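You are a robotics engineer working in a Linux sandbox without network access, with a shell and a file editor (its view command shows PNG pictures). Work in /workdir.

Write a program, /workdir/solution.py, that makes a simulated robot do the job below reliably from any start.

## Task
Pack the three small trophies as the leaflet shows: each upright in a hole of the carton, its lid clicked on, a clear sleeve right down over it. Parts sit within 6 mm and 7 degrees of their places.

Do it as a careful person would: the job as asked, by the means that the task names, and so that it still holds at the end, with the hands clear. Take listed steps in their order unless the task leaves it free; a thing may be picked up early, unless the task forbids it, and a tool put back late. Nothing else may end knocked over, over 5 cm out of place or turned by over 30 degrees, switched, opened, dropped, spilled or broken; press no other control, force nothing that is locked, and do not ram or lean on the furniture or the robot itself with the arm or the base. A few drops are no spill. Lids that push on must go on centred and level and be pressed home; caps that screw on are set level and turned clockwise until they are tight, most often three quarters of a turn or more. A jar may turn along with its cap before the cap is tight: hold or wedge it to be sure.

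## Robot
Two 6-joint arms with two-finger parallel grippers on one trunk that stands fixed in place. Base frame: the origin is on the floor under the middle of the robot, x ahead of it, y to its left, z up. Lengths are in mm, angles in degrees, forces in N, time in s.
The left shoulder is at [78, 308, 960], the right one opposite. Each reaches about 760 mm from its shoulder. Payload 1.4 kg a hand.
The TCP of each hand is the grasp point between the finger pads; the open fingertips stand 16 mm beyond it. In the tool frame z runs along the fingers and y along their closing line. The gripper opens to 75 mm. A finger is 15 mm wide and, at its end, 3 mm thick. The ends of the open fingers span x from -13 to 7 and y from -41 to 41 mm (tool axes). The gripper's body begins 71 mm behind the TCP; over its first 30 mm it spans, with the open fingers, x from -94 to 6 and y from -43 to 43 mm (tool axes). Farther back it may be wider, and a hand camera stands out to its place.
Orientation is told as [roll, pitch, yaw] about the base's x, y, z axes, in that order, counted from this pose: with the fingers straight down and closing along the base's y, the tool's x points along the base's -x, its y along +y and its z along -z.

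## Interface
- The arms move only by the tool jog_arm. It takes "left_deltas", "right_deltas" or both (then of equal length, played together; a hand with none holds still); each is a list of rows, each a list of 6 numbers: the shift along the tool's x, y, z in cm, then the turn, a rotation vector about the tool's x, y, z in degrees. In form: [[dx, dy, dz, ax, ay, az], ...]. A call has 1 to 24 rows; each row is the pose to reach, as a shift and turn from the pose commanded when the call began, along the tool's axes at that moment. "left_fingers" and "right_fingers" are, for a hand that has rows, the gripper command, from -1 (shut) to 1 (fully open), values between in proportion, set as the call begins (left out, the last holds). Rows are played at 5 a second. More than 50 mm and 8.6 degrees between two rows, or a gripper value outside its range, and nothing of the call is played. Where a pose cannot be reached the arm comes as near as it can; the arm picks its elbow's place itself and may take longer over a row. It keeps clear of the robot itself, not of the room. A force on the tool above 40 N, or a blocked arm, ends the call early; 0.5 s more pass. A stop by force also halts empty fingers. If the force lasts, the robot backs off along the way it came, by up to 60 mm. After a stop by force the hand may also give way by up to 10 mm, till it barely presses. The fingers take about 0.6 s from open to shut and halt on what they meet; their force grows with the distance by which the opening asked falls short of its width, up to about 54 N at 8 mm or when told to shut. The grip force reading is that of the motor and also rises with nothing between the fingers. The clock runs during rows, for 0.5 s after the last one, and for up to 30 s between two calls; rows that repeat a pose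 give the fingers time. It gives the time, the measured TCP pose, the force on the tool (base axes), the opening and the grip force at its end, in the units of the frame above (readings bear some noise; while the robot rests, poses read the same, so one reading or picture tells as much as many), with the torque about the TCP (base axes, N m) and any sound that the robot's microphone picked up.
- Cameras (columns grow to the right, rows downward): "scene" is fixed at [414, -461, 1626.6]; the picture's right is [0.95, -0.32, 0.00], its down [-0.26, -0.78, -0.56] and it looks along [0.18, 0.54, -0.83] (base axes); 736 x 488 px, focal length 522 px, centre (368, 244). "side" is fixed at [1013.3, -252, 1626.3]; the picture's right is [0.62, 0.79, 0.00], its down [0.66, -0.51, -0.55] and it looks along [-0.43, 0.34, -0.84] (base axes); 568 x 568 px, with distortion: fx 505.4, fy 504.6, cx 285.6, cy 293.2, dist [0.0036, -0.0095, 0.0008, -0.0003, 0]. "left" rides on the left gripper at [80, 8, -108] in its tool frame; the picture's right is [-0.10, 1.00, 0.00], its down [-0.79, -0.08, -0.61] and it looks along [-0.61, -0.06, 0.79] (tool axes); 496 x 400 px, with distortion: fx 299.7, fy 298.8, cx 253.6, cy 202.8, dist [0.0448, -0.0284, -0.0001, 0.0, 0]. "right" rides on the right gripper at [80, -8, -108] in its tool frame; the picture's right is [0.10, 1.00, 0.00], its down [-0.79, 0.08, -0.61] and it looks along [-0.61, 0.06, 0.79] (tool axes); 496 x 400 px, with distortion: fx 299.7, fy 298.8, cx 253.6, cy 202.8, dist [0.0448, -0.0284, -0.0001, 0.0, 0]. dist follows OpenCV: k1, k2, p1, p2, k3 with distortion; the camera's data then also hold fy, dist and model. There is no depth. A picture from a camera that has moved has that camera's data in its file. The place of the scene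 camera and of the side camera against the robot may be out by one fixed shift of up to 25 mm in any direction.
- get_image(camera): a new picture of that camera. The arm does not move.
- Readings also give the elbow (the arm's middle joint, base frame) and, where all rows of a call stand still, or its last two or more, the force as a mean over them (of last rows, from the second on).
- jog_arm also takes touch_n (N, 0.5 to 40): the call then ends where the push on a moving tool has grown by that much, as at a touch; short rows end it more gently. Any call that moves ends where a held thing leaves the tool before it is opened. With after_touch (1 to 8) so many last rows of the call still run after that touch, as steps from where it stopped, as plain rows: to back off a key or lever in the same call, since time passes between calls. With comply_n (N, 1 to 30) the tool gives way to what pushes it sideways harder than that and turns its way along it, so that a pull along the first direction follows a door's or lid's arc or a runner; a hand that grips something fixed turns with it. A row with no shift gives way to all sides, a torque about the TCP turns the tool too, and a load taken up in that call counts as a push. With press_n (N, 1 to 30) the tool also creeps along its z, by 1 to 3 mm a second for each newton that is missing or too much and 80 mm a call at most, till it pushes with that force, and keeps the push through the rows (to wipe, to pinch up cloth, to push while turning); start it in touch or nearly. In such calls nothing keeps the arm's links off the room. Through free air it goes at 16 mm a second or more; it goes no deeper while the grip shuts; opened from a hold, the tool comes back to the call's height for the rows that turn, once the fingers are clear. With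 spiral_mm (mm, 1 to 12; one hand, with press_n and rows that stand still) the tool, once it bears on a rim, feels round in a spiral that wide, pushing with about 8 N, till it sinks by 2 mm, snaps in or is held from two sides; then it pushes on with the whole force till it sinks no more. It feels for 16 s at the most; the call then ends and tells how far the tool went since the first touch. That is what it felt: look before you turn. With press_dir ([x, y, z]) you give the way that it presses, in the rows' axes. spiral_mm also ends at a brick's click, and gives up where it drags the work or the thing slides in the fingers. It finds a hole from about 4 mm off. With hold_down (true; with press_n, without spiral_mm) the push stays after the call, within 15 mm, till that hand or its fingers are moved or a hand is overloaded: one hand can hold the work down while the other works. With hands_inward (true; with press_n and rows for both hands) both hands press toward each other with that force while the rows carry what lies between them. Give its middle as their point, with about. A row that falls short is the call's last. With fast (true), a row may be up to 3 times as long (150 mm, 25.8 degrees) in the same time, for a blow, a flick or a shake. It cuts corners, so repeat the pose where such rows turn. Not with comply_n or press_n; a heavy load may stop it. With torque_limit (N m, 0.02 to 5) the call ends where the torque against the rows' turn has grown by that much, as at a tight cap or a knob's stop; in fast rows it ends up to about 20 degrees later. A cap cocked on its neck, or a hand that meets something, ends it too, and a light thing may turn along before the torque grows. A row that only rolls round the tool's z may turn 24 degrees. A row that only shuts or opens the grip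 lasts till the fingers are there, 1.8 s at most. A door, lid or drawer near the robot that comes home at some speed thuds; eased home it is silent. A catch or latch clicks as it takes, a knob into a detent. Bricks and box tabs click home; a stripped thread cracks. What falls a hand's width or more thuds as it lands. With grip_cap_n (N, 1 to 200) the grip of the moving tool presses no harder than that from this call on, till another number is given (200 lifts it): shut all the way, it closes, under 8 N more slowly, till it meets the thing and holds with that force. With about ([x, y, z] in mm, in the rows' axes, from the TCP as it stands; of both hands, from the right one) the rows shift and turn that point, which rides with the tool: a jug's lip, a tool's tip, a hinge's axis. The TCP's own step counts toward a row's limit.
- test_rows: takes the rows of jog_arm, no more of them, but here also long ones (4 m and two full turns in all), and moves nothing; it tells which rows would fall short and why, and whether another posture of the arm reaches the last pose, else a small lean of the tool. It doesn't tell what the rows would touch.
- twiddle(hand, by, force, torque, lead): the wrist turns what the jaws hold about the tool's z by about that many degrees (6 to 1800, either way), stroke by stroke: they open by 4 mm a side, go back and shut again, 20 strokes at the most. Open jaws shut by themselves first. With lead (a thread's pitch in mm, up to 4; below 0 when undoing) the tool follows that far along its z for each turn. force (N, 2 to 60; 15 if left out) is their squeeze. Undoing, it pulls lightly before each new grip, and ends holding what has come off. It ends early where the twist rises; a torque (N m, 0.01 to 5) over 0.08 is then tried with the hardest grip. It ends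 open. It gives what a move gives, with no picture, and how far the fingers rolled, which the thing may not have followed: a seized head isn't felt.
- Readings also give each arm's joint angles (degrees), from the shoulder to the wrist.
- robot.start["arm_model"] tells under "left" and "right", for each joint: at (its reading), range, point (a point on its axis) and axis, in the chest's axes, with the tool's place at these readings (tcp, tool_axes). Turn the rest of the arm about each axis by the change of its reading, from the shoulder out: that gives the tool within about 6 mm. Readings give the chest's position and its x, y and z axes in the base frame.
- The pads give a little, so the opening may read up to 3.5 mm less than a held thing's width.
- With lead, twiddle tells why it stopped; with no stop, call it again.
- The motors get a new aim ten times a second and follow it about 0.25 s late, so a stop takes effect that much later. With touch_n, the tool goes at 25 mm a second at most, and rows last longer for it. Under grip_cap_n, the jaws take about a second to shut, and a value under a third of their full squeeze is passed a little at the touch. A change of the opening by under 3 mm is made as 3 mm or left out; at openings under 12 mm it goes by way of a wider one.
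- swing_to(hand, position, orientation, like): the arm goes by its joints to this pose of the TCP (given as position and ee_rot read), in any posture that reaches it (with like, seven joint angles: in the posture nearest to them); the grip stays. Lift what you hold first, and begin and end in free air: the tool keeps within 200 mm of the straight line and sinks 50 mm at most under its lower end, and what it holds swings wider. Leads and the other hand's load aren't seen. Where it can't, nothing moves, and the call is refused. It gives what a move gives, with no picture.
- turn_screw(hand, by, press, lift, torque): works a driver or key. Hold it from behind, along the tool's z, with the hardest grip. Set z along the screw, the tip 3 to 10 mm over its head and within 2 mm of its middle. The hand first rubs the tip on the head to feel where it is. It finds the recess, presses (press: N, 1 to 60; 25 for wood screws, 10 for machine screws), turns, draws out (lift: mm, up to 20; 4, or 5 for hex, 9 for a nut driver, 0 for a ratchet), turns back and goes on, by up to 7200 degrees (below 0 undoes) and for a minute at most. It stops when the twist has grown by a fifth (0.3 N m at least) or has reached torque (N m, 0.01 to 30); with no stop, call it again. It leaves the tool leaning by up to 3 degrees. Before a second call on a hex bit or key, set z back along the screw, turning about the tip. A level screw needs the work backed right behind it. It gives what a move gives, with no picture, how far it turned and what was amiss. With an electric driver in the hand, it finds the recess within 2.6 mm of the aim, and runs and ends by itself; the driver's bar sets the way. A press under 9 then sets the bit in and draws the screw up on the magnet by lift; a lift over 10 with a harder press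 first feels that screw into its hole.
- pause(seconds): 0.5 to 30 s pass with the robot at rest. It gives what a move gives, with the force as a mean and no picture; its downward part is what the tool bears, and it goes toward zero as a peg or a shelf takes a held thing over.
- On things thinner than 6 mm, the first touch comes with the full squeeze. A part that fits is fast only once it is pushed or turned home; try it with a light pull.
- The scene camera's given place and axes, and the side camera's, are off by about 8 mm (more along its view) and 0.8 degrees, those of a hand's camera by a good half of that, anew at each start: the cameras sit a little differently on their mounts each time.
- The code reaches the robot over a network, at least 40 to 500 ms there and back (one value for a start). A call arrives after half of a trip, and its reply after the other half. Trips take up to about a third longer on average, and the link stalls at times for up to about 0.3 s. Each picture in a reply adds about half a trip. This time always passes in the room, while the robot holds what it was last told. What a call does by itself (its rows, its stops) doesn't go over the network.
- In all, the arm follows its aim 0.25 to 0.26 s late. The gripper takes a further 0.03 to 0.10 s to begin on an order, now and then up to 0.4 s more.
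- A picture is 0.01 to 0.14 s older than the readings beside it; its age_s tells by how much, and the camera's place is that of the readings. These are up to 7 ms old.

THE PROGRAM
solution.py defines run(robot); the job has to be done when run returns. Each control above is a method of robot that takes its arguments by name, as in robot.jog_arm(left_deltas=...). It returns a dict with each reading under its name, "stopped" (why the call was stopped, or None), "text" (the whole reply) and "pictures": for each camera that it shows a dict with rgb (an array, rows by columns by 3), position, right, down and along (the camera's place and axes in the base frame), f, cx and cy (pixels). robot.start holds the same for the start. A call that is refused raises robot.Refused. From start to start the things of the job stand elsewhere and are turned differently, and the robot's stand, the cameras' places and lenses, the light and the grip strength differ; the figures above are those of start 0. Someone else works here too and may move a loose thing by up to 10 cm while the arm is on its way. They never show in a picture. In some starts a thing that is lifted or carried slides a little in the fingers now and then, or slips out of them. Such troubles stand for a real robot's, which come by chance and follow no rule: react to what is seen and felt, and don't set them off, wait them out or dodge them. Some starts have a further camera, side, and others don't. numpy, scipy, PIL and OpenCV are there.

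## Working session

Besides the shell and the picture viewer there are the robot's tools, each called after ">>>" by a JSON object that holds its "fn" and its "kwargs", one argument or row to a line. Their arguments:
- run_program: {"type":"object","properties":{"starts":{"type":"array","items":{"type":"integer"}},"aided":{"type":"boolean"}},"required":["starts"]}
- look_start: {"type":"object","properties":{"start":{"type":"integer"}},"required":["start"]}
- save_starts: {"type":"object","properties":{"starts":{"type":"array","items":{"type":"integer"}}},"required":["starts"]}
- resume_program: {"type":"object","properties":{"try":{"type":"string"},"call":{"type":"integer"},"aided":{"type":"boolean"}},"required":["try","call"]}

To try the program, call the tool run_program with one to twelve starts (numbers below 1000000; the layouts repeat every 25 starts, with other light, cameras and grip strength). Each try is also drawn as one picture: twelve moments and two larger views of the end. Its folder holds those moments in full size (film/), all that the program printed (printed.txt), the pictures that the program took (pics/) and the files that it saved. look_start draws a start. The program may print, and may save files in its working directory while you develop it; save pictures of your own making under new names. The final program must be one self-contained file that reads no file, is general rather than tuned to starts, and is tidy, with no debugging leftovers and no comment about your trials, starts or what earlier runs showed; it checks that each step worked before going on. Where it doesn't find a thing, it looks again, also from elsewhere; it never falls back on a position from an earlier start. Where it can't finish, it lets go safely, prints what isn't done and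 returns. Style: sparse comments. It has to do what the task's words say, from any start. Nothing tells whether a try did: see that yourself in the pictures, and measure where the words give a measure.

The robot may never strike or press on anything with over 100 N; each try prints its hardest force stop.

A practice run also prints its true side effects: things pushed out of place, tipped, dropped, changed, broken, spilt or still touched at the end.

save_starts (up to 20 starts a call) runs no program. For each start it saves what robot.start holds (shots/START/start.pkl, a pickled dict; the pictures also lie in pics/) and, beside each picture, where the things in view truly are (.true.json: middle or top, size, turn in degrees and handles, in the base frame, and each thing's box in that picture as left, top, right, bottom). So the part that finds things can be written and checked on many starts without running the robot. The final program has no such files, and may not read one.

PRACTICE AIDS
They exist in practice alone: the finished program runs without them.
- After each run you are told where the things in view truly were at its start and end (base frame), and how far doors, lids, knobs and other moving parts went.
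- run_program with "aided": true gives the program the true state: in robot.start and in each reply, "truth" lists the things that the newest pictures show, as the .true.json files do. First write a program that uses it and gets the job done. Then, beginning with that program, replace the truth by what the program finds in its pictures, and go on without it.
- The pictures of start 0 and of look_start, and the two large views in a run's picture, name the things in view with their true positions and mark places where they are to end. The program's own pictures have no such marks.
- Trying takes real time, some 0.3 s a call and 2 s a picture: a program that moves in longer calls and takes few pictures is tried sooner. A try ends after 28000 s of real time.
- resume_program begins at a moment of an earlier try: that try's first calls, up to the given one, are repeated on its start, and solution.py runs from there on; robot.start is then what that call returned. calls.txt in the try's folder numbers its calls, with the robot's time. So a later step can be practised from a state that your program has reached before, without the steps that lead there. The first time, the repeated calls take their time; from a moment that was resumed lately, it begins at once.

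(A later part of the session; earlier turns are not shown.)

```bash
cd /workdir && cat src/d_see.py
```

```text
# ---------------------------------------------------------------- finding things

# What is seen of the turned parts: lower height, its radius, upper height, its radius, colour.
SURFACES = {
    "trophy": [(0, 8, 3, 8, GOLD), (3, 6.5, 22, 6.5, GOLD), (22, 8, 26, 8, GOLD), (26, 8, 60, 17, None), (60, 17, 108, 20, None),
               (108, 18, 149, 21.2, GREEN)],
    "lid": [(0, 18, 4, 18, None), (4, 24, 8.5, 24, GOLD), (8.5, 19.5, 11.5, 19.5, GOLD), (11.5, 14.5, 14.5, 14.5, GOLD),
            (14.5, 9, 17.5, 9, GOLD), (17.5, 4, 21, 4, None), (21, 7, 33.5, 7, GOLD), (33.5, 6.5, 37.5, 2, GOLD)],
    "sleeve": [(0, 34.6, 160, 34.6, CLEAR)],
}
SQUARE = np.array([(1, 0, 0), (0, 1, 0), (-1, 0, 0), (0, -1, 0)], float)


def radial(angles):
    return vec(np.cos(np.radians(angles)), np.sin(np.radians(angles)), 0)


def edge(points, tangents, outward, colour):
    return np.hstack([*np.broadcast_arrays(points, tangents, outward), np.full((len(points), 1), colour)])


def ring(centre, radius, colour):
    out = radial(np.linspace(0, 360, int(8 + 1.3 * radius), endpoint=False))
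    return edge(centre + radius * out, np.cross(UP, out), out, colour)


def side_of(centre, half, out, colour, spacing, inset, side=1):
    way = np.cross(UP, out)
    reach = np.abs(way) @ half - inset
    points = centre + half * out + way * np.linspace(-reach, reach, int(2 * reach / spacing))[:, None]
    return edge(points, way, side * out, colour)


def outline(kind, eye):
    """The edges of a thing that show from an eye: points, their normals square to the line of sight, colours."""
    edges = []
    if kind == "crate":
        edges = [side_of(52 * UP, vec(142, 107, 0), out, BLUE, 10, 30) for out in SQUARE]
    elif kind == "carton":
        for out in SQUARE:
            half = vec(123, 42, 0)
            edges.append(side_of(UP * CARTON_TOP * (out @ (eye - half * out) < 0), half, out, BROWN, 12, 5))
            for cell in CELLS:
                level = CARTON_TOP if out @ (eye - cell) > CELL_HALF else CELL_FLOOR
                edges.append(side_of(cell + level * UP, vec(CELL_HALF, CELL_HALF, 0), out, BROWN, 9, 8, -1))
        edges += [ring(cell + HOLE_MOUTH * UP, HOLE_RADIUS, BROWN) for cell in CELLS]
    else:
        for z0, r0, z1, r1, colour in (s for s in SURFACES[kind] if s[4] is not None):
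            slope = (r1 - r0) / (z1 - z0)
            spread = np.degrees(np.arccos(np.clip((r0 + slope * (eye[2] - z0)) / norm(eye[:2]), -1, 1)))
            heights = np.linspace(0, z1 - z0, 2 + int(2 * (z1 - z0 - 2) ** 0.5))[1:-1, None]
            for out in radial(heading(eye) + np.array([-spread, spread])):
                edges.append(edge(r0 * out + z0 * UP + heights * (UP + slope * out), UP + slope * out, out, colour))
            edges += [ring(z0 * UP, r0, colour), ring(z1 * UP, r1, colour)]
    points, tangents, outward, colours = np.split(np.vstack(edges), [3, 6, 9], 1)
    sight, colours = unit(points - eye), colours[:, 0].astype(int)
    normals = unit(np.cross(tangents, sight))
    normals *= np.sign((normals * outward).sum(1, keepdims=True))
    if kind == "crate":
        points, shown = points + 8 * normals, normals[:, 2] > -0.3
    elif kind == "carton":
        top = points + sight * ((CARTON_TOP - points[:, 2]) / np.minimum(sight[:, 2], -1e-3))[:, None]
        top[:, 0] -= CELL_PITCH * np.round(points[:, 0] / CELL_PITCH)
        shown = (np.abs(points[:, :2]) > [122, 41]).any(1) | (np.abs(top[:, :2]).max(1) < CELL_HALF + 0.1)
    else:
        profile = np.array([s[:4] for s in SURFACES[kind]], float).reshape(-1, 2)
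        rays = (points + 0.3 * normals)[:, None] + sight[:, None] * np.arange(-60, 61, 1.5)[:, None]
        inside = norm(rays[..., :2], axis=-1) < np.interp(rays[..., 2], *profile.T, -1, -1)
        near_rim = (points[:, 2] == profile[-1, 0]) & (eye[2] > profile[-1, 0] + 15) & (kind != "lid") & inside.any(1)
        colours[near_rim] = EDGE
        shown = ~inside.any(1) | near_rim
    return points[shown], normals[shown], colours[shown]


def edge_candidates(view, points, normals, colours, reach):
    """The best few edges across each outline point: their offsets along its normal, and how well they suit it."""
    smooth = view.layers()[0]
    offsets = np.arange(-reach, reach + 0.01, 0.2 if reach < 6 else 0.4)
    lines = view.project(points[:, None] + normals[:, None] * offsets[:, None])
    across = unit(lines[:, -1] - lines[:, 0])[:, None]
    sideways = across[..., ::-1] * [1, -1]
    inner, outer = (sum(sample(smooth, lines + s * across + t * sideways) for t in (-1.5, 0, 1.5)) / 3 for s in (-0.75, 0.75))
    step = ndimage.gaussian_filter1d(norm(outer - inner, axis=-1), 1.2)
    suits = np.full(step.shape, 0.7)
    for colour in set(colours) - {EDGE}:
        own, layer = colours == colour, view.colour(colour) - view.colour(BLUE) * (colour == GOLD) / 2
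        depths = (-2, -5) if colour == GREEN else (-2.2,)
        within = np.max([sample(layer, lines[own] + d * across[own]) for d in depths], 0)
        without = sample(layer, lines[own] + 2.2 * across[own])
        suits[own] = np.clip((0.6 if colour == CLEAR else 0.2) + 1.5 * (within - without), 0.05, 1)
    merit = suits * step ** 2 / (step ** 2 + (5 + 0.02 * (inner + outer).mean(-1)) ** 2) * sample(view.layers()[2], lines)
    merit[:, 1:-1] *= (step[:, 1:-1] > step[:, :-2]) & (step[:, 1:-1] >= step[:, 2:])
    best = 1 + np.argsort(-merit[:, 1:-1], 1)[:, :4]
    return offsets[best], np.take_along_axis(merit, best, 1)


def hidden(eye, points, things, arm, q, gap):
    """Which points lie behind one of the things or an arm."""
    rays = points[..., None, :] + (eye - points)[..., None, :] * np.linspace(0.12, 0.97, 26)[:, None] ** 2
    blocked = arm.distance(rays, q, gap) < 4
    for thing in things:
        near = norm(rays - thing.middle, axis=-1) < (85 if thing.kind in SHAPES else 200)
        if near.any():
            blocked[near] |= thing.distance(rays[near]) < 0.5
    return blocked.any(-1)


def in_sight(thing, view, others):
    """The part of a thing's outline that a view shows, in the base frame."""
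    eye = view.frame[:3, 3]
    points, normals, colours = outline(thing.kind, place(inv(thing.frame), eye)[0])
    points, normals = place(thing.frame, points), normals @ thing.frame[:3, :3].T
    shown = sample(view.layers()[2], view.project(points)) > 0.99
    if shown.any():
        screens = [t for t in others if t is not thing and {t.kind, thing.kind} != {"sleeve"}]
        shown[shown] = ~hidden(eye, points[shown], screens, *view.other)
    return points[shown], normals[shown], colours[shown]


def roam(thing, views, prior, others):
    """Draws frames round the expected one and closes in on those that have the thing's colours just within its outline."""
    expected, pivot, spread = prior
    tests = []
    for view in views:
        points, normals, colours = in_sight(thing, view, others)
        for colour in set(colours) - {EDGE}:
            own = colours == colour
            spots = np.vstack([points[own] + depth * normals[own] for depth in (-5, -1.5, 1.5, 5)])
            tests.append((view, view.colour(colour) * view.layers()[2], spots, np.repeat([1, 1, -1, -1], own.sum())))
    if not tests:
        return
    draw, mean, scatter = np.random.default_rng(0), np.zeros(6), np.diag(np.square(spread))
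    for count in (500, 300, 200, 150, 100):
        steps = draw.multivariate_normal(mean, scatter, count)
        moves = pivot @ from_step(steps) @ inv(pivot)
        score = sum(sample(layer, view.pixels(place(inv(view.frame) @ moves, spots))) @ signs
                    for view, layer, spots, signs in tests)
        best = steps[np.argsort(((steps / spread) ** 2).sum(1) - score)[:15]]
        mean, scatter = best[:4].mean(0), np.cov(best.T) + np.diag(np.square(spread)) / 400
    thing.frame = pivot @ from_step(mean) @ inv(pivot) @ expected


def fit(things, views, priors, others, reach, starts=1):
    """Moves things till their outlines lie on edges of the pictures, rates each match and returns a score for the whole.

    A prior is the expected frame, a pivot frame and the spread of the shift and turn about that pivot.
    Every view but the first may be off by a small shift of its own, and in each an outline may look a little wider.
    """
    swells = [0.6] * len(things)
    doubts = [0.01] + [np.hypot(views[0].doubt, view.doubt) for view in views[1:]]
    spread = np.concatenate([p[2] for p in priors] + [[doubt] * 3 + swells for doubt in doubts])
    state, rows = np.zeros(len(spread)), []
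    for k, (thing, (expected, pivot, _)) in enumerate(zip(things, priors)):
        state[6 * k:6 * k + 6] = to_step(inv(pivot) @ thing.frame @ inv(expected) @ pivot)
        centre = (thing.frame @ inv(expected) @ pivot)[:3, 3]
        thing.match = thing.seen = 0
        for j, view in enumerate(views):
            points, normals, colours = in_sight(thing, view, others)
            if len(points) > 5:
                slopes = np.zeros((len(points), len(spread)))
                slopes[:, 6 * k:6 * k + 6] = np.hstack([normals @ pivot[:3, :3],
                                                        np.radians(np.cross(points - centre, normals)) @ pivot[:3, :3]])
                own = slopes[:, 6 * len(things) + (3 + len(things)) * j:]
                own[:, :3], own[:, 3 + k] = normals, 1
                noise = np.hypot(0.4, norm(points - view.frame[:3, 3], axis=1) / 400)
                rows.append((slopes, noise, np.full(len(points), k), *edge_candidates(view, points, normals, colours, reach)))
    if not rows:
        return -np.inf
    slopes, noise, owner, offsets, merits = (np.concatenate(column) for column in zip(*rows))
    guesses = np.random.default_rng(0).normal(size=(starts, len(spread))) * spread
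    guesses *= np.minimum(1, np.linspace(0, 0.7 * reach, starts) / np.sqrt(np.mean((guesses @ slopes.T) ** 2, 1)))[:, None]
    stray, share = 0.15, 0.3
    for blur in reach * np.array([0.2, 0.2, 0.14, 0.1, 0.07, 0.05, 0.03, 0, 0, 0]):
        variance = noise ** 2 + blur ** 2
        likely = merits * np.exp(-(offsets - (guesses @ slopes.T)[..., None]) ** 2 / (2 * variance[:, None]))
        weights = share * likely / ((stray + likely.sum(-1)) * variance)[..., None]
        system = slopes.T * weights.sum(-1)[:, None] @ slopes + np.diag(spread ** -2)
        guesses = np.linalg.solve(system, ((weights * offsets).sum(-1) @ slopes - state / spread ** 2)[..., None])[..., 0]
    scores = share * np.log1p(likely.max(-1) / stray).sum(1) - (((state + guesses) / spread) ** 2).sum(1) / 2
    best = scores.argmax()
    for k, (thing, (expected, pivot, _)) in enumerate(zip(things, priors)):
        thing.frame = pivot @ from_step((state + guesses[best])[6 * k:6 * k + 6]) @ inv(pivot) @ expected
        normals, hits = slopes[owner == k, 6 * k:6 * k + 3], likely[best, owner == k].max(-1)
        # The match is that of the direction in which the outline fits worst.
        met = normals.T * hits @ normals + 8 * np.eye(3) * hits.sum() / (len(hits) + 20)
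        thing.seen, thing.match = len(hits), linalg.eigvalsh(met, normals.T @ normals + 8 * np.eye(3))[0]
    return scores[best]


def probes(kind):
    """Groups of points at which a colour speaks for a thing (positive weight) or against it."""
    round_ = radial(np.arange(0, 360, 12))
    across = (round_ @ [1, -1j, 0]) ** 2
    if kind == "crate":
        rim = np.vstack([side_of(52 * UP, vec(138, 103, 0), out, BLUE, 30, 20)[:, :3] for out in SQUARE])
        return [(rim, BLUE, 1), (rim * [1.2, 1.26, 1], BLUE, -1)]
    if kind == "carton":
        walls = np.vstack([vec(*grid(np.linspace(-110, 110, 8), [-40.5, 40.5]), 30),
                           vec(*grid(np.linspace(-121.5, 121.5, 4), [-25, 0, 25]), 30)])
        return [(walls, BROWN, 1), ((CELLS[:, None] + 24 * round_[::5] + 30 * UP).reshape(-1, 3), BROWN, -1)]
    if kind == "trophy":
        heights, widths = np.array([2, 12, 24, 38, 52, 66, 80, 100]), np.array([4, 3, 4, 8, 13, 16, 18, 17])
        return [(vec(0, *grid([-12, 0, 12], [110, 128, 145])), GREEN, 0.7),
                (vec(0, [-30, -30, -10, 10, 30, 30], [120, 145, 160, 160, 145, 120]), GREEN, -0.4),
                *[(vec(0, s * widths, heights), BROWN, 0.3) for s in (-1, 0, 1)],
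                *[(vec(0, s * (widths + 17), heights), BROWN, -0.3) for s in (-1, 1)]]
    if kind == "lid":
        return [(14 * round_[::2] + 10 * UP, GOLD, 0.7), (36 * round_[::2] + 10 * UP, GOLD, -0.7),
                (23 * round_ + 5 * UP, EDGE, across)]
    axis = vec(0, 0, np.linspace(20, 140, 7))
    rims = [(33.5 * round_ + z * UP, EDGE, across) for z in (1, 55, 105, SLEEVE_HEIGHT - 2)]
    return rims + [(axis, CLEAR, 0.35), (axis, BLUE, -0.7)]


def search(kind, views, stances, others, corner, extent):
    """The likeliest frames of a thing within an area, given the heights and turns that it may rest in."""
    cell = 3.0
    size = tuple(int(e / cell) for e in extent)
    height, width = views[0].rgb.shape[:2]
    pixels, weights = vec(np.arange(4, width, 8), np.arange(4, height, 8)[:, None]), {}
    for view in views:
        steepness = np.maximum(-view.rays(pixels)[..., 2], 0)
        ground = view.on_plane(pixels[steepness > 0.4], corner[2, 3] + 25)
        steepness[steepness > 0.4] *= ~hidden(view.frame[:3, 3], ground, others, *view.other)
        weights[view] = view.layers()[2] * cv2.resize(np.float32(ramp(steepness, 0.3, 1) ** 2), (width, height))

    @functools.cache
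    def layer(view, colour):
        values = view.edges() if colour == EDGE else view.colour(colour)
        return cv2.blur(np.float32(vec(values.real, values.imag, 1)), (3, 3)) * weights[view][..., None]

    @functools.cache
    def plan(colour, level):
        total, floor = 0, corner @ shift(z=level)
        for view in views:
            warp = view.lens @ (inv(view.frame) @ floor)[:3, [0, 1, 3]] * [cell, cell, 1]
            above = view.frame[2, 3] > floor[2, 3] + 30
            total += cv2.warpPerspective(layer(view, colour), warp, size, flags=cv2.INTER_LINEAR | cv2.WARP_INVERSE_MAP) * above
        return (total[..., 0] + 1j * total[..., 1]) / (total[..., 2] + (0.5 if colour == EDGE else 0.1))

    sectors = 12 if kind == "trophy" else 1
    best, which = np.zeros((sectors, *size[::-1]), np.float32), np.zeros((sectors, *size[::-1]), int)
    for i, stance in enumerate(stances):
        score, sector = 0, i * sectors // len(stances)
        for points, colour, weight in probes(kind):
            turned = np.exp(-2j * np.radians(heading((corner @ stance)[:3, 0]))) if colour == EDGE else 1
            shares = np.full(len(points), turned * weight / len(points), np.complex64)
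            for (x, y, z), share in zip(np.round(place(stance, points) / [cell, cell, 5]).astype(int), shares):
                score += np.roll((share * plan(colour, 5 * z)).real, (-y, -x), (0, 1))
        which[sector, score > best[sector]] = i
        best[sector] = np.maximum(best[sector], score)
    peaks = np.argwhere((best == ndimage.maximum_filter(best, (3, 13, 13), mode="wrap")) & (best > 0.1))
    peaks = sorted(peaks, key=lambda peak: -best[tuple(peak)])[:20]
    return [corner @ shift(cell * x, cell * y) @ stances[which[k, y, x]] for k, y, x in peaks]


def resting(thing, slide, rise=1.5):
    """The prior of a thing that may have slid about on what it rests on."""
    upright = lean(thing.frame) < 6
    tilt = 2.0 if thing.kind == "trophy" else 0.5 if upright else 4.0
    return thing.frame, shift(*thing.frame[:3, 3] if upright else thing.middle), [slide, slide, rise, tilt, tilt, slide / 2]


def gripped(arm, slack=0.6):
    """The prior of a held thing, which may have slid and swung but stays midway between the pads."""
    centre = along(arm.hold, along(inv(arm.hold), 6)[2])
    return arm.tool @ shift(y=-centre[1]) @ arm.hold, arm.tool @ shift(z=6), [4, slack, 4, 1.5, 6, 1.5]


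def locate(thing, views, prior, others, reach=8):
    """Fits a thing as if it had hardly moved and from where its colours lead, and keeps the better."""
    results, (expected, pivot, spread) = [], prior
    for favour, assumed in ((4, (expected, pivot, 0.3 * np.array(spread))), (0, prior)):
        thing.frame = expected
        if not favour:
            roam(thing, views, prior, others)
        fit([thing], views, [assumed], others, reach, 20)
        results.append((fit([thing], views, [assumed], others, 4) + favour, thing.frame, thing.match, thing.seen))
    _, thing.frame, thing.match, thing.seen = max(results, key=lambda result: result[0])


def slid(thing, views, prior, others):
    """The prior of a held thing that does not show well, moved if it has slid or swung far in the fingers."""
    expected, pivot, spread = prior
    results = [(max(thing.evidence + 1, 2.5), expected)]
    for frame in (*expected @ shift(z=[-30, -20, -10, 10]), *pivot @ turn("y", [-30, -15, 15, 30]) @ inv(pivot) @ expected):
        locate(thing, views, (frame, pivot, spread), others)
        results.append((thing.evidence, thing.frame))
    return max(results, key=lambda result: result[0])[1], pivot, spread
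```

```bash
cd /workdir && cat src/e_plan.py src/f_look.py
```

```text
# ---------------------------------------------------------------- planning

def grip(height, tilt, azimuth=0.0, depth=0.0):
    """The tool in a part's frame: on its axis, closing across it, tilted away from pointing down it."""
    return shift(z=height) @ turn("z", azimuth) @ turn("y", 180 - np.asarray(tilt)) @ shift(z=depth)


def holds(height, tilts, depth):
    return grip(height, np.unique(np.r_[tilts, -np.array(tilts)]), 0, depth)


# Ways to hold a part: to set it in its place, and merely to carry it, high up or low down.
SETTING_HOLDS = {"trophy": holds(141, range(0, 91, 5), -2), "lid": holds(32, range(0, 66, 3), -8),
                 "sleeve": holds(140, range(0, 91, 5), -6)}
HIGH_HOLDS = {"trophy": holds(140, range(30, 151, 5), -5),
              "sleeve": np.vstack([holds(z, range(65, 106, 10), -6) for z in (90, 120, 150)])}
LOW_HOLDS = {"trophy": holds(13, range(70, 141, 5), -10), "lid": holds(6.5, range(60, 176, 5), -8)}
APPROACH, UNEXPLORED = 50.0, 925.0


def width(kind, hold):
    return 2 * np.interp(along(hold, 6)[2], *np.reshape(SHAPES[kind], (-1, 2)).T)


def opening(kind, hold):
    return min(width(kind, hold) + 20, OPEN)


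def at_top(kind, grips):
    return grips[..., 2, 3] > 0.7 * SHAPES[kind][-1][2]


class Space:
    """What stands where, and how the arms get round it."""

    def __init__(self, arms):
        self.arms, self.things, self.bench, self.tray_top = arms, [], None, SLEEVE_HEIGHT + 15
        self.random = np.random.default_rng(0)

    def other(self, arm):
        return self.arms[arm is self.arms[0]]

    def all(self, kind):
        return [t for t in self.things if t.kind == kind]

    def distance(self, points, skip=()):
        """Distance to the table, the robot's stand, the things and the unexplored space round them."""
        if self.bench is None:
            return points[..., 2] - UNEXPLORED
        x, y, z = np.moveaxis(place(inv(self.bench), points), -1, 0)
        ahead, aside, height = points[..., 0], np.abs(points[..., 1]), points[..., 2]
        stand = [outside(ahead - 135, aside - 375, height - 905), outside(ahead - 176, aside - 450, height - 848),
                 outside(ahead - 110, aside - 130)]
        beside = [outside(440 - np.abs(x - 275), z - 75), outside(x + 270, z - 220)]
        leaflet = outside(x - 340, 205 - 4 * self.arms[0].padding + 0.25 * z - y, z - 270)
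        out = np.minimum.reduce([z, *stand, *beside, leaflet, outside(425 - x, z - self.tray_top)])
        for thing in self.things:
            if thing not in skip:
                near = norm(points - thing.middle, axis=-1) < (170 if thing.kind in SHAPES else 280)
                out[near] = np.minimum(out[near], thing.distance(points[near]))
        return out

    def clearance(self, arm, q, gap=None, load=None, skip=(), alone=False):
        """The least distance of an arm and its load (thing, hold) from all else, for a stack of postures."""
        thing, hold = load or (arm.held, arm.hold)
        points, radii = arm.balls(q, arm.gap if gap is None else gap, place(hold, thing.skin()) if thing else np.zeros((0, 3)))
        distance = self.distance(points, [thing, *skip])
        if not alone:
            distance = np.minimum(distance, self.other(arm).distance(points))
        return (distance - radii).min(-1)

    def route(self, arm, goal, gap=None, margin=22.0):
        """Postures that lead to the goal; the margin shrinks toward ends that lie close to something."""
        ends = np.array([arm.q, goal])
        marks = vec([0, 87, -44, 0], 0, [0, -117, -166, 100])
        tight, at = self.clearance(arm, ends, gap), place(arm.forward(ends), marks)

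        def free(q):
            away = norm(place(arm.forward(q), marks)[:, None] - at, axis=-1).max(-1)
            return self.clearance(arm, q, gap) > np.minimum((tight - 2 + 0.15 * away).min(1), margin)

        def joined(a, b):
            return free(np.linspace(a, b, 7)[1:-1]).all() and free(np.linspace(a, b, int(np.abs(a - b).sum() / 2.5) + 3)).all()

        if joined(*ends):
            return [goal]
        tools = arm.forward(ends)
        back, up = grid([0, 40, 90], [0, 40, 90, 160])
        vias = [arm.inverse(shift(z=up) @ tool @ shift(z=-back)) for tool in tools]
        blend = ends[0] + self.random.random((240, 1)) * (ends[1] - ends[0])
        blend += self.random.random((240, 1)) * self.random.normal([0, -35, 0, 0, 0, 0], [25, 20, 30, 40, 15, 15], (240, 6))
        vias = np.vstack(vias + [blend])
        vias = vias[arm.room(vias) > 0]
        vias = vias[free(vias)]
        lengths = norm((vias[:, None] - ends) * [1, 1, 1, 0.6, 0.5, 0.3], axis=-1)
        reached = [[], []]
        for via in vias[np.argsort(lengths.sum(1))][:90]:
            sees = [joined(end, via) for end in ends]
            if all(sees):
                return [via, goal]
            for k in np.flatnonzero(sees):
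                reached[k].append(via)
                for partner in reached[1 - k][-3:]:
                    if joined(via, partner):
                        return [partner, via, goal] if k else [via, partner, goal]
        if margin > 4:
            return self.route(arm, goal, gap, 0.4 * margin)
        raise NoWay(f"no free way for the {arm.side} arm")

    def travel(self, arm, goal, gap=None):
        arm.follow(self.route(arm, goal, gap), 0.7 if arm.held else 1.0, gap)

    def park(self, arm):
        rest = np.array([-12, -15, 95, 60, 90, 0.0])
        if np.abs(arm.q - rest).max() > 3:
            self.travel(arm, rest)

    def viewpoint(self, view, points, distance, elevation, unlike=(), skip=(), busy=None, elbow=None):
        """A posture from which the view's camera shows the points, and from another side than the eyes `unlike`.

        `busy` are postures that the other arm is about to take; `elbow` is an angle wanted for that joint.
        """
        arm, other, centre = view.arm, self.other(view.arm), points.mean(0)
        low, high = [0, 12, -0.3, 0, -10, -22], [360, 85, 1.1, 360, 26, 22]
        azimuth, rise, far, roll, up, aside = self.random.uniform(low, high, (40000, 6)).T
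        facing = shift(*centre) @ grip(0, rise - 90, azimuth, -distance * np.exp(far))
        cameras = facing @ turn("z", roll) @ turn("x", -up) @ turn("y", aside)
        q = arm.inverse(cameras @ inv(arm.mount))
        room = arm.room(q)
        able = room > 5
        cost = 3 * np.abs(far) + np.abs(rise - elevation) / 30 + norm(q - arm.q, axis=1) / 200 + 3 * np.exp(-np.abs(room) / 10)
        cost, cameras, q = cost[able], cameras[able], q[able]
        if len(q) == 0:
            return None
        cost += 8 * (1 - sample(view.free(12), view.pixels(place(inv(cameras), points))).mean(1))
        cost += 5 * (1 - arm.trim_angles(q - arm.skew)[1][:, 0]) if elbow is None else np.abs(q[:, 2] - elbow) / 2
        for eye in unlike:
            cost += 2.5 * (unit(cameras[:, :3, 3] - centre) @ unit(eye - centre)) ** 4
        order, busy, found = np.argsort(cost)[:3000], [other.q] if busy is None else busy, []
        for batch in np.array_split(order, 1 + len(order) // 200):
            batch = batch[self.clearance(arm, q[batch], OPEN) > 25]
            for posture in busy:
                balls, radii = arm.balls(q[batch], OPEN)
                batch = batch[(other.distance(balls, posture, OPEN) - radii).min(-1) > 30]
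            for i in batch[:40]:
                blocked = hidden(cameras[i, :3, 3], points, [t for t in self.things if t not in skip], other, busy[0], other.gap)
                found.append((cost[i] + 8 * blocked.mean(), i))
            if len(found) >= 40:
                break
        return q[min(found)[1]] if found else None

    def rate(self, arm, thing, frame, grips, lift, straight=1.0):
        """For each hold on a part at this frame: its cost (infinite if it can't be done) and the best tool pose."""
        tools = frame @ turn("z", np.arange(0, 360, 4)) @ grips[:, None]
        q = arm.inverse(np.array([tools, shift(z=lift) @ tools, tools @ shift(z=-APPROACH)]))
        room, roll = arm.room(q).min(0), np.abs(tools[..., 2, 1])
        cost = np.exp(-np.abs(room) / 15) + 3 * np.exp(-np.abs(room) / 5) + 8 * roll + straight * np.abs(q[0, ..., 4] - 90) / 80
        cost += sum(6 * np.exp(-(norm(q - posture, axis=-1).min(0) / 20) ** 2) for posture in arm.balked)
        able = (room > 0) & (roll < (0.45 if thing.kind == "trophy" else 0.8))
        cost[~able] = np.inf
        if able.any():
            clear = self.clearance(arm, q[:, able], opening(thing.kind, grips[0]), (None, None), [thing], alone=True)
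            clear = (clear.T / [1, 2, 2]).min(1)
            cost[able] += np.where(clear > 0.5, 12 / (np.abs(clear) + 2), np.inf)
        return cost.min(1), tools[np.arange(len(grips)), cost.argmin(1)]

    def meeting(self, giver, grips, costs):
        """The poses of both tools at which the other hand can take the giver's part by one of these holds."""
        draw, count = self.random, 100000
        taker, part = self.other(giver), giver.held
        gap = max(opening(part.kind, hold) for hold in (grips[0], inv(giver.hold)))
        pairings = (giver.hold @ turn("z", np.arange(0, 360, 6)) @ grips[:, None]).reshape(-1, 4, 4)
        balls = taker.hand_balls(gap)
        apart = np.min([(hand_distance(place(shift(z=a) @ pairings @ shift(z=-b), balls[:, :3]), gap) - balls[:, 3]).min(1)
                        for a, b in ((0, 0), (APPROACH, 0), (0, APPROACH))], 0)
        costs = np.where(apart > 10, np.repeat(costs, 60) + 25 / np.abs(apart), np.inf)
        if costs.min() == np.inf:
            return None
        liking = np.exp(costs.min() - costs)
        chosen = draw.choice(len(costs), count, p=liking / liking.sum())
        spots = self.bench @ pose(position=draw.uniform([-80, -100, 100], [420, 130, 300], (count, 3)))
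        frames = spots @ grip(0, draw.uniform(10, 180, count), draw.uniform(0, 360, count), -80)
        gives = frames @ turn("z", draw.uniform(0, 360, count)) @ inv(giver.hold)
        gives = gives[giver.room(giver.inverse(gives)) > 5][:3000]
        giving = giver.inverse(gives[:, None] @ shift(z=[0, -APPROACH]))
        able = np.flatnonzero((giver.room(giving) > 3).all(1) & (self.clearance(giver, giving, gap, alone=True) > 25).all(1))
        if len(able) == 0:
            return None
        able = draw.choice(able, count)
        gives, giving, takes = gives[able], giving[able], gives[able] @ pairings[chosen]
        room = np.minimum(giver.room(giving[:, 0]), taker.room(taker.inverse(takes)))
        cost = costs[chosen] + 2 * np.exp(-np.abs(room) / 15) + along(gives @ giver.hold, 80)[:, 2] / 200
        cost[room <= 5] = np.inf
        for i in np.argsort(cost)[:min(1500, np.isfinite(cost).sum())]:
            taking = taker.inverse(takes[i] @ shift(z=[0, -APPROACH]))
            points, radii = taker.balls(taking, gap)
            if (taker.room(taking).min() > 3 and self.clearance(taker, taking, gap, skip=[part], alone=True).min() > 25
                    and all((giver.distance(points, q, gap) - radii * 1.15).min() > 8 for q in giving[i])):
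                return gives[i], takes[i]
        return None




# ---------------------------------------------------------------- keeping track

PARTS = ("trophy", "lid", "sleeve")
WAYS = turn("z", np.arange(0, 360, 3))
LYING = {"trophy": shift(z=20) @ turn("y", 85.5) @ shift(z=-128), "lid": shift(z=20) @ turn("y", 123) @ shift(z=-8),
         "sleeve": shift(z=SLEEVE_RADIUS) @ turn("y", 90) @ shift(z=-SLEEVE_HEIGHT / 2)}
# How each thing may rest on the bench: as it is supplied, then as it may lie after a fall.
STANCES = {
    "crate": [(shift(z=np.arange(-40, 41, 10))[:, None] @ WAYS[np.r_[-30:30]]).reshape(-1, 4, 4)],
    "carton": [WAYS[np.r_[-30:30]]],
    "trophy": [shift(z=z) @ WAYS @ turn("y", dip) @ LYING["trophy"] for z, dip in ((6, 0), (5, 18), (30, 0), (30, -18))],
    "lid": [shift(z=[3]), WAYS[::5] @ LYING["lid"], shift(z=10) @ WAYS[::15] @ turn("y", 25),
            shift(z=[CELL_FLOOR]), shift(z=CELL_FLOOR) @ WAYS[::5] @ LYING["lid"]],
    "sleeve": [shift(z=[3]), WAYS[:60] @ LYING["sleeve"], shift(z=20) @ WAYS @ turn("y", 16) @ LYING["sleeve"]],
}
# How a part may have come to rest over its seat: straight, then askew.
ASKEW = WAYS[::20] @ turn("y", 13)
PERCHES = {"trophy": [shift(z=[0]), []], "lid": [shift(z=[4]), shift(z=5) @ ASKEW],
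           "sleeve": [shift(z=[0, 10, 90]), [*shift(z=86) @ ASKEW @ shift(z=-80), *shift(z=110) @ ASKEW @ shift(z=-25)]]}
LIKELY, SURE = 2.0, 3.0
SWEEP = np.array([(0, 100, 60, 105, -20), (18, 85, 72, 75, 40), (-14, 100, 58, 90, 0), (24, 76, 70, 110, -50),
                  (14, 84, 46, 80, 20)])
SWEEP_TURNS = {"left": np.array([-55, -25, 0, 25, 45]), "right": np.array([-15, 0, 18, 35, 52])}


class Scene(Space):
    """Finds the things with the hand cameras. The bench frame is where the crate first stood, x along the table."""

    def __init__(self, robot):
        super().__init__([Arm(robot, "left"), Arm(robot, "right")])
        self.robot, self.calibration, self.last_view = robot, Calibration(self.arms), {}
        self.carton = None

    def picture(self, arm):
        self.last_view[arm] = View(self.robot.get_image(camera=arm.side)["pictures"][arm.side], arm, self.other(arm))
        return self.last_view[arm]

    @property
    def area(self):
        return self.bench @ shift(-190, -270), (910, 540)

    def placed(self, kind, cell):
        return next((t for t in self.all(kind) if t.cell == cell), None)

    def seat(self, kind, cell):
        if kind == "lid":
            return self.placed("trophy", cell).frame @ shift(z=TROPHY_HEIGHT - LID_PLUG)
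        return self.carton.frame @ shift(CELLS[cell, 0], 0, HOLE_FLOOR if kind == "trophy" else CELL_FLOOR)

    def open_cells(self, kind):
        below = PARTS[:PARTS.index(kind)]
        return [cell for cell in range(3) if all(self.placed(k, cell) for k in below) and not self.placed(kind, cell)]

    def seated(self, part, cell):
        off = inv(self.seat(part.kind, cell)) @ part.frame
        return norm(off[:2, 3]) < 8 and -8 < off[2, 3] < 5 and lean(off) < 5

    def explore(self):
        """Calibrates the arms on pictures from high above the table, and finds the bench by the crate."""
        views = []
        for more in (0, 12, -12):
            for arm in self.arms:
                self.park(arm)
            for arm in self.arms:
                for q in np.c_[SWEEP_TURNS[arm.side] + more, SWEEP]:
                    self.travel(arm, q, OPEN)
                    views.append(self.picture(arm))
                self.park(arm)
                views.append(self.picture(arm))
                self.calibration.measure_fingers(arm, views[-6:])
            self.calibration.solve(views[-12:], [60, 40, 25, 15, 10, 6, 4, 3])
            self.things = self.seek("crate", views, 1, [], [], shift(60, 800, 740) @ turn("z", -90), (1500, 900))
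            if self.things:
                self.bench = moved_onto(self.things[0].frame, shift(*self.things[0].frame[:3, 3]))
                self.things += self.seek("lid", views, 3, [], self.things, *self.area)
                return
        raise Trouble("the crate is nowhere to be seen")

    def look_round(self, widely):
        """Pictures of each stretch of the bench from several sides, taken with the free hands."""
        spots = place(inv(self.bench), np.array([thing.middle for thing in self.things]))
        tray = spots[spots[:, 0] > 430, 1]
        tray = (tray.min() + tray.max()) / 2 if len(tray) else 30
        stretches = [(vec(*grid([-100, 0, 100], [-70, 0, 70]), 25), 280), (vec(*grid([190, 300, 410], [-70, 30]), 40), 280),
                     (vec(*grid([490, 600], tray + np.array([-120, 0, 120]), [15, 160])), 380)]
        views, eyes, free = [], [[], [], []], [arm for arm in self.arms if not arm.held]
        for arm in free:
            self.park(arm)
        self.tray_top = SLEEVE_HEIGHT + 15
        for arm in free:
            stops = [(k, None) for k in ([0, 0, 1, 1, 2] if arm.side == "left" else [2, 2, 2, 1, 1, 0])]
            # The calibration needs pictures from a stretched arm, too.
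            for k, elbow in stops + [(1, 48), (1, 38)] * (self.carton is None):
                points, distance = stretches[k]
                points = place(self.bench, points + widely * self.random.normal(0, [50, 70, 0], points.shape))
                parts = [t for t in self.things if t.kind in PARTS]
                q = self.viewpoint(self.last_view[arm], points, distance + 60 * widely, 65, eyes[k], parts, elbow=elbow)
                if q is not None:
                    with contextlib.suppress(NoWay):
                        self.travel(arm, q, OPEN)
                        views.append(self.picture(arm))
                        eyes[k].append(views[-1].frame[:3, 3])
            self.park(arm)
        if len(views) < 2:
            raise Trouble("no free view of the bench")
        return views

    def seek(self, kind, views, count, guesses, known, corner, extent, former=()):
        """Up to `count` things of a kind, anywhere in an area or at guessed frames, which come in groups, the likelier first."""
        ranked = functools.cache(lambda k: search(kind, views, STANCES[kind][k], known, corner, extent))
        found, tried, guesses = [], [], iter(guesses)
        for ranks, k in itertools.product((slice(2 * count + 1), slice(2 * count + 1, None)), range(len(STANCES[kind]))):
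            if sum(thing.evidence > SURE for thing in found) >= count:
                break
            for frame in next(guesses, []) + ranked(k)[ranks]:
                thing = Thing(kind, frame)
                tried.append(thing)
                for _ in range(3):
                    prior = resting(thing, 8, 3 if kind in PARTS and k == 0 else 8)
                    locate(thing, views, prior, known, 16 if kind == "crate" else 8)
                    if not 1 < thing.evidence < SURE:
                        break
            found = []
            for thing in sorted(tried, key=lambda t: -t.evidence):
                if thing.evidence > 1 and not any(thing.clashes(t) for t in found + known):
                    found.append(thing)
        return sorted(found, key=lambda thing: -thing.evidence - 1.5 * thing.among(former))[:count]

    def survey(self, widely=False):
        """Looks round and finds all things anew, but for those in hand and the trophies with their lids on."""
        views = self.look_round(widely)
        if self.carton is None:
            self.calibration.solve(views, [24, 12, 6, 4, 3, 2, 2, 2])
        area, held = self.area, [arm.held for arm in self.arms if arm.held]
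        known = self.seek("crate", views, 1, [[t.frame for t in self.all("crate")]], held, *area) or self.all("crate")
        others = [t for t in self.things if t is not self.carton]
        cartons = self.seek("carton", views, 1, [[t.frame for t in self.all("carton")]], others, *area)
        if not cartons:
            raise Trouble("the carton is nowhere to be seen")
        earlier = [t for t in self.things if t not in held]
        for part in (t for t in earlier if t.cell is not None):
            part.frame = cartons[0].frame @ inv(self.carton.frame) @ part.frame
        capped = [t for t in earlier if t.cell is not None and (held or t.kind != "sleeve") and self.placed("lid", t.cell)]
        self.carton, self.things, sure = cartons[0], known + cartons + held + capped, len(held + capped)
        for kind in ("trophy", "sleeve", "lid"):
            cells, former = self.open_cells(kind), [t for t in earlier if t.kind == kind and t not in capped]
            guesses = [[self.seat(kind, cell) @ perch for cell in cells for perch in group] for group in PERCHES[kind]]
            guesses[0] += [t.frame for t in former if t.cell is None]
            for part in self.seek(kind, views, 3 - len(self.all(kind)), guesses, self.things, *area, former):
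                if part.among(former) or part.evidence > LIKELY:
                    part.cell = next((cell for cell in cells if kind != "lid" and self.seated(part, cell)), None)
                    sure += part.among(former) or part.evidence > SURE
                    self.things.append(part)
            # What was out of sight, or looked for with one hand only, is taken to be where it was last seen.
            for part in former:
                unseen = held or sum(len(in_sight(part, view, self.things)[0]) for view in views) < 100
                if unseen and len(self.all(kind)) < 3 and not part.among(self.all(kind), 30):
                    self.things.append(part)
        self.tray_top = min(TRAY_RIM, TRAY_FLOOR + self.arms[0].padding)
        return sure == 9

    def take_stock(self, widely):
        for arm in (arm for arm in self.arms if arm.held):
            with contextlib.suppress(Trouble):
                arm.send([arm.aim])
        for again in range(3):
            if self.survey(widely or again > 0):
                return

    def watch(self, arm, posts=()):
        """Pictures of what an arm is doing: its own, and the other hand's from where it stands and from its other posts."""
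        watcher = self.other(arm)
        views = [self.picture(watcher)]
        for q in [q for q in posts if np.abs(q - watcher.q).max() > 3]:
            with contextlib.suppress(NoWay):
                self.travel(watcher, q, OPEN)
                views.append(self.picture(watcher))
        return [self.picture(arm), *views]

    def track(self, views, things, priors):
        """Measures a part, its bearer and others afresh; returns how far they lie from where they were thought."""
        before, part = [thing.frame for thing in things], things[0]
        in_hand = any(arm.held is part for arm in self.arms)
        for thing, prior in zip(things, priors):
            locate(thing, views, prior, self.things)
        if in_hand and part.evidence < SURE:
            priors = [slid(part, views, priors[0], self.things), *priors[1:]]
            locate(part, views, priors[0], self.things)
        fit(things, views, priors, self.things, 4)
        missing = [part.kind] if part.evidence < (0.3 if in_hand and part.kind == "sleeve" else 1) else []
        missing += [bearer.kind for bearer in things[1:2] if bearer.evidence < 1 and bearer.seen > 90]
        for thing, frame in zip(things, before):
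            if missing or thing.evidence < 1:
                thing.frame = frame
            elif thing is self.carton:
                for packed in (t for t in self.things if t.cell is not None and t not in things):
                    packed.frame = thing.frame @ inv(frame) @ packed.frame
        if missing:
            raise Trouble(f"the {missing[0]} is not where it was")
        for arm in self.arms:
            if arm.held in things:
                arm.take(arm.held)
        return max(norm(thing.middle - Thing(thing.kind, frame).middle) for thing, frame in zip(things, before))
```

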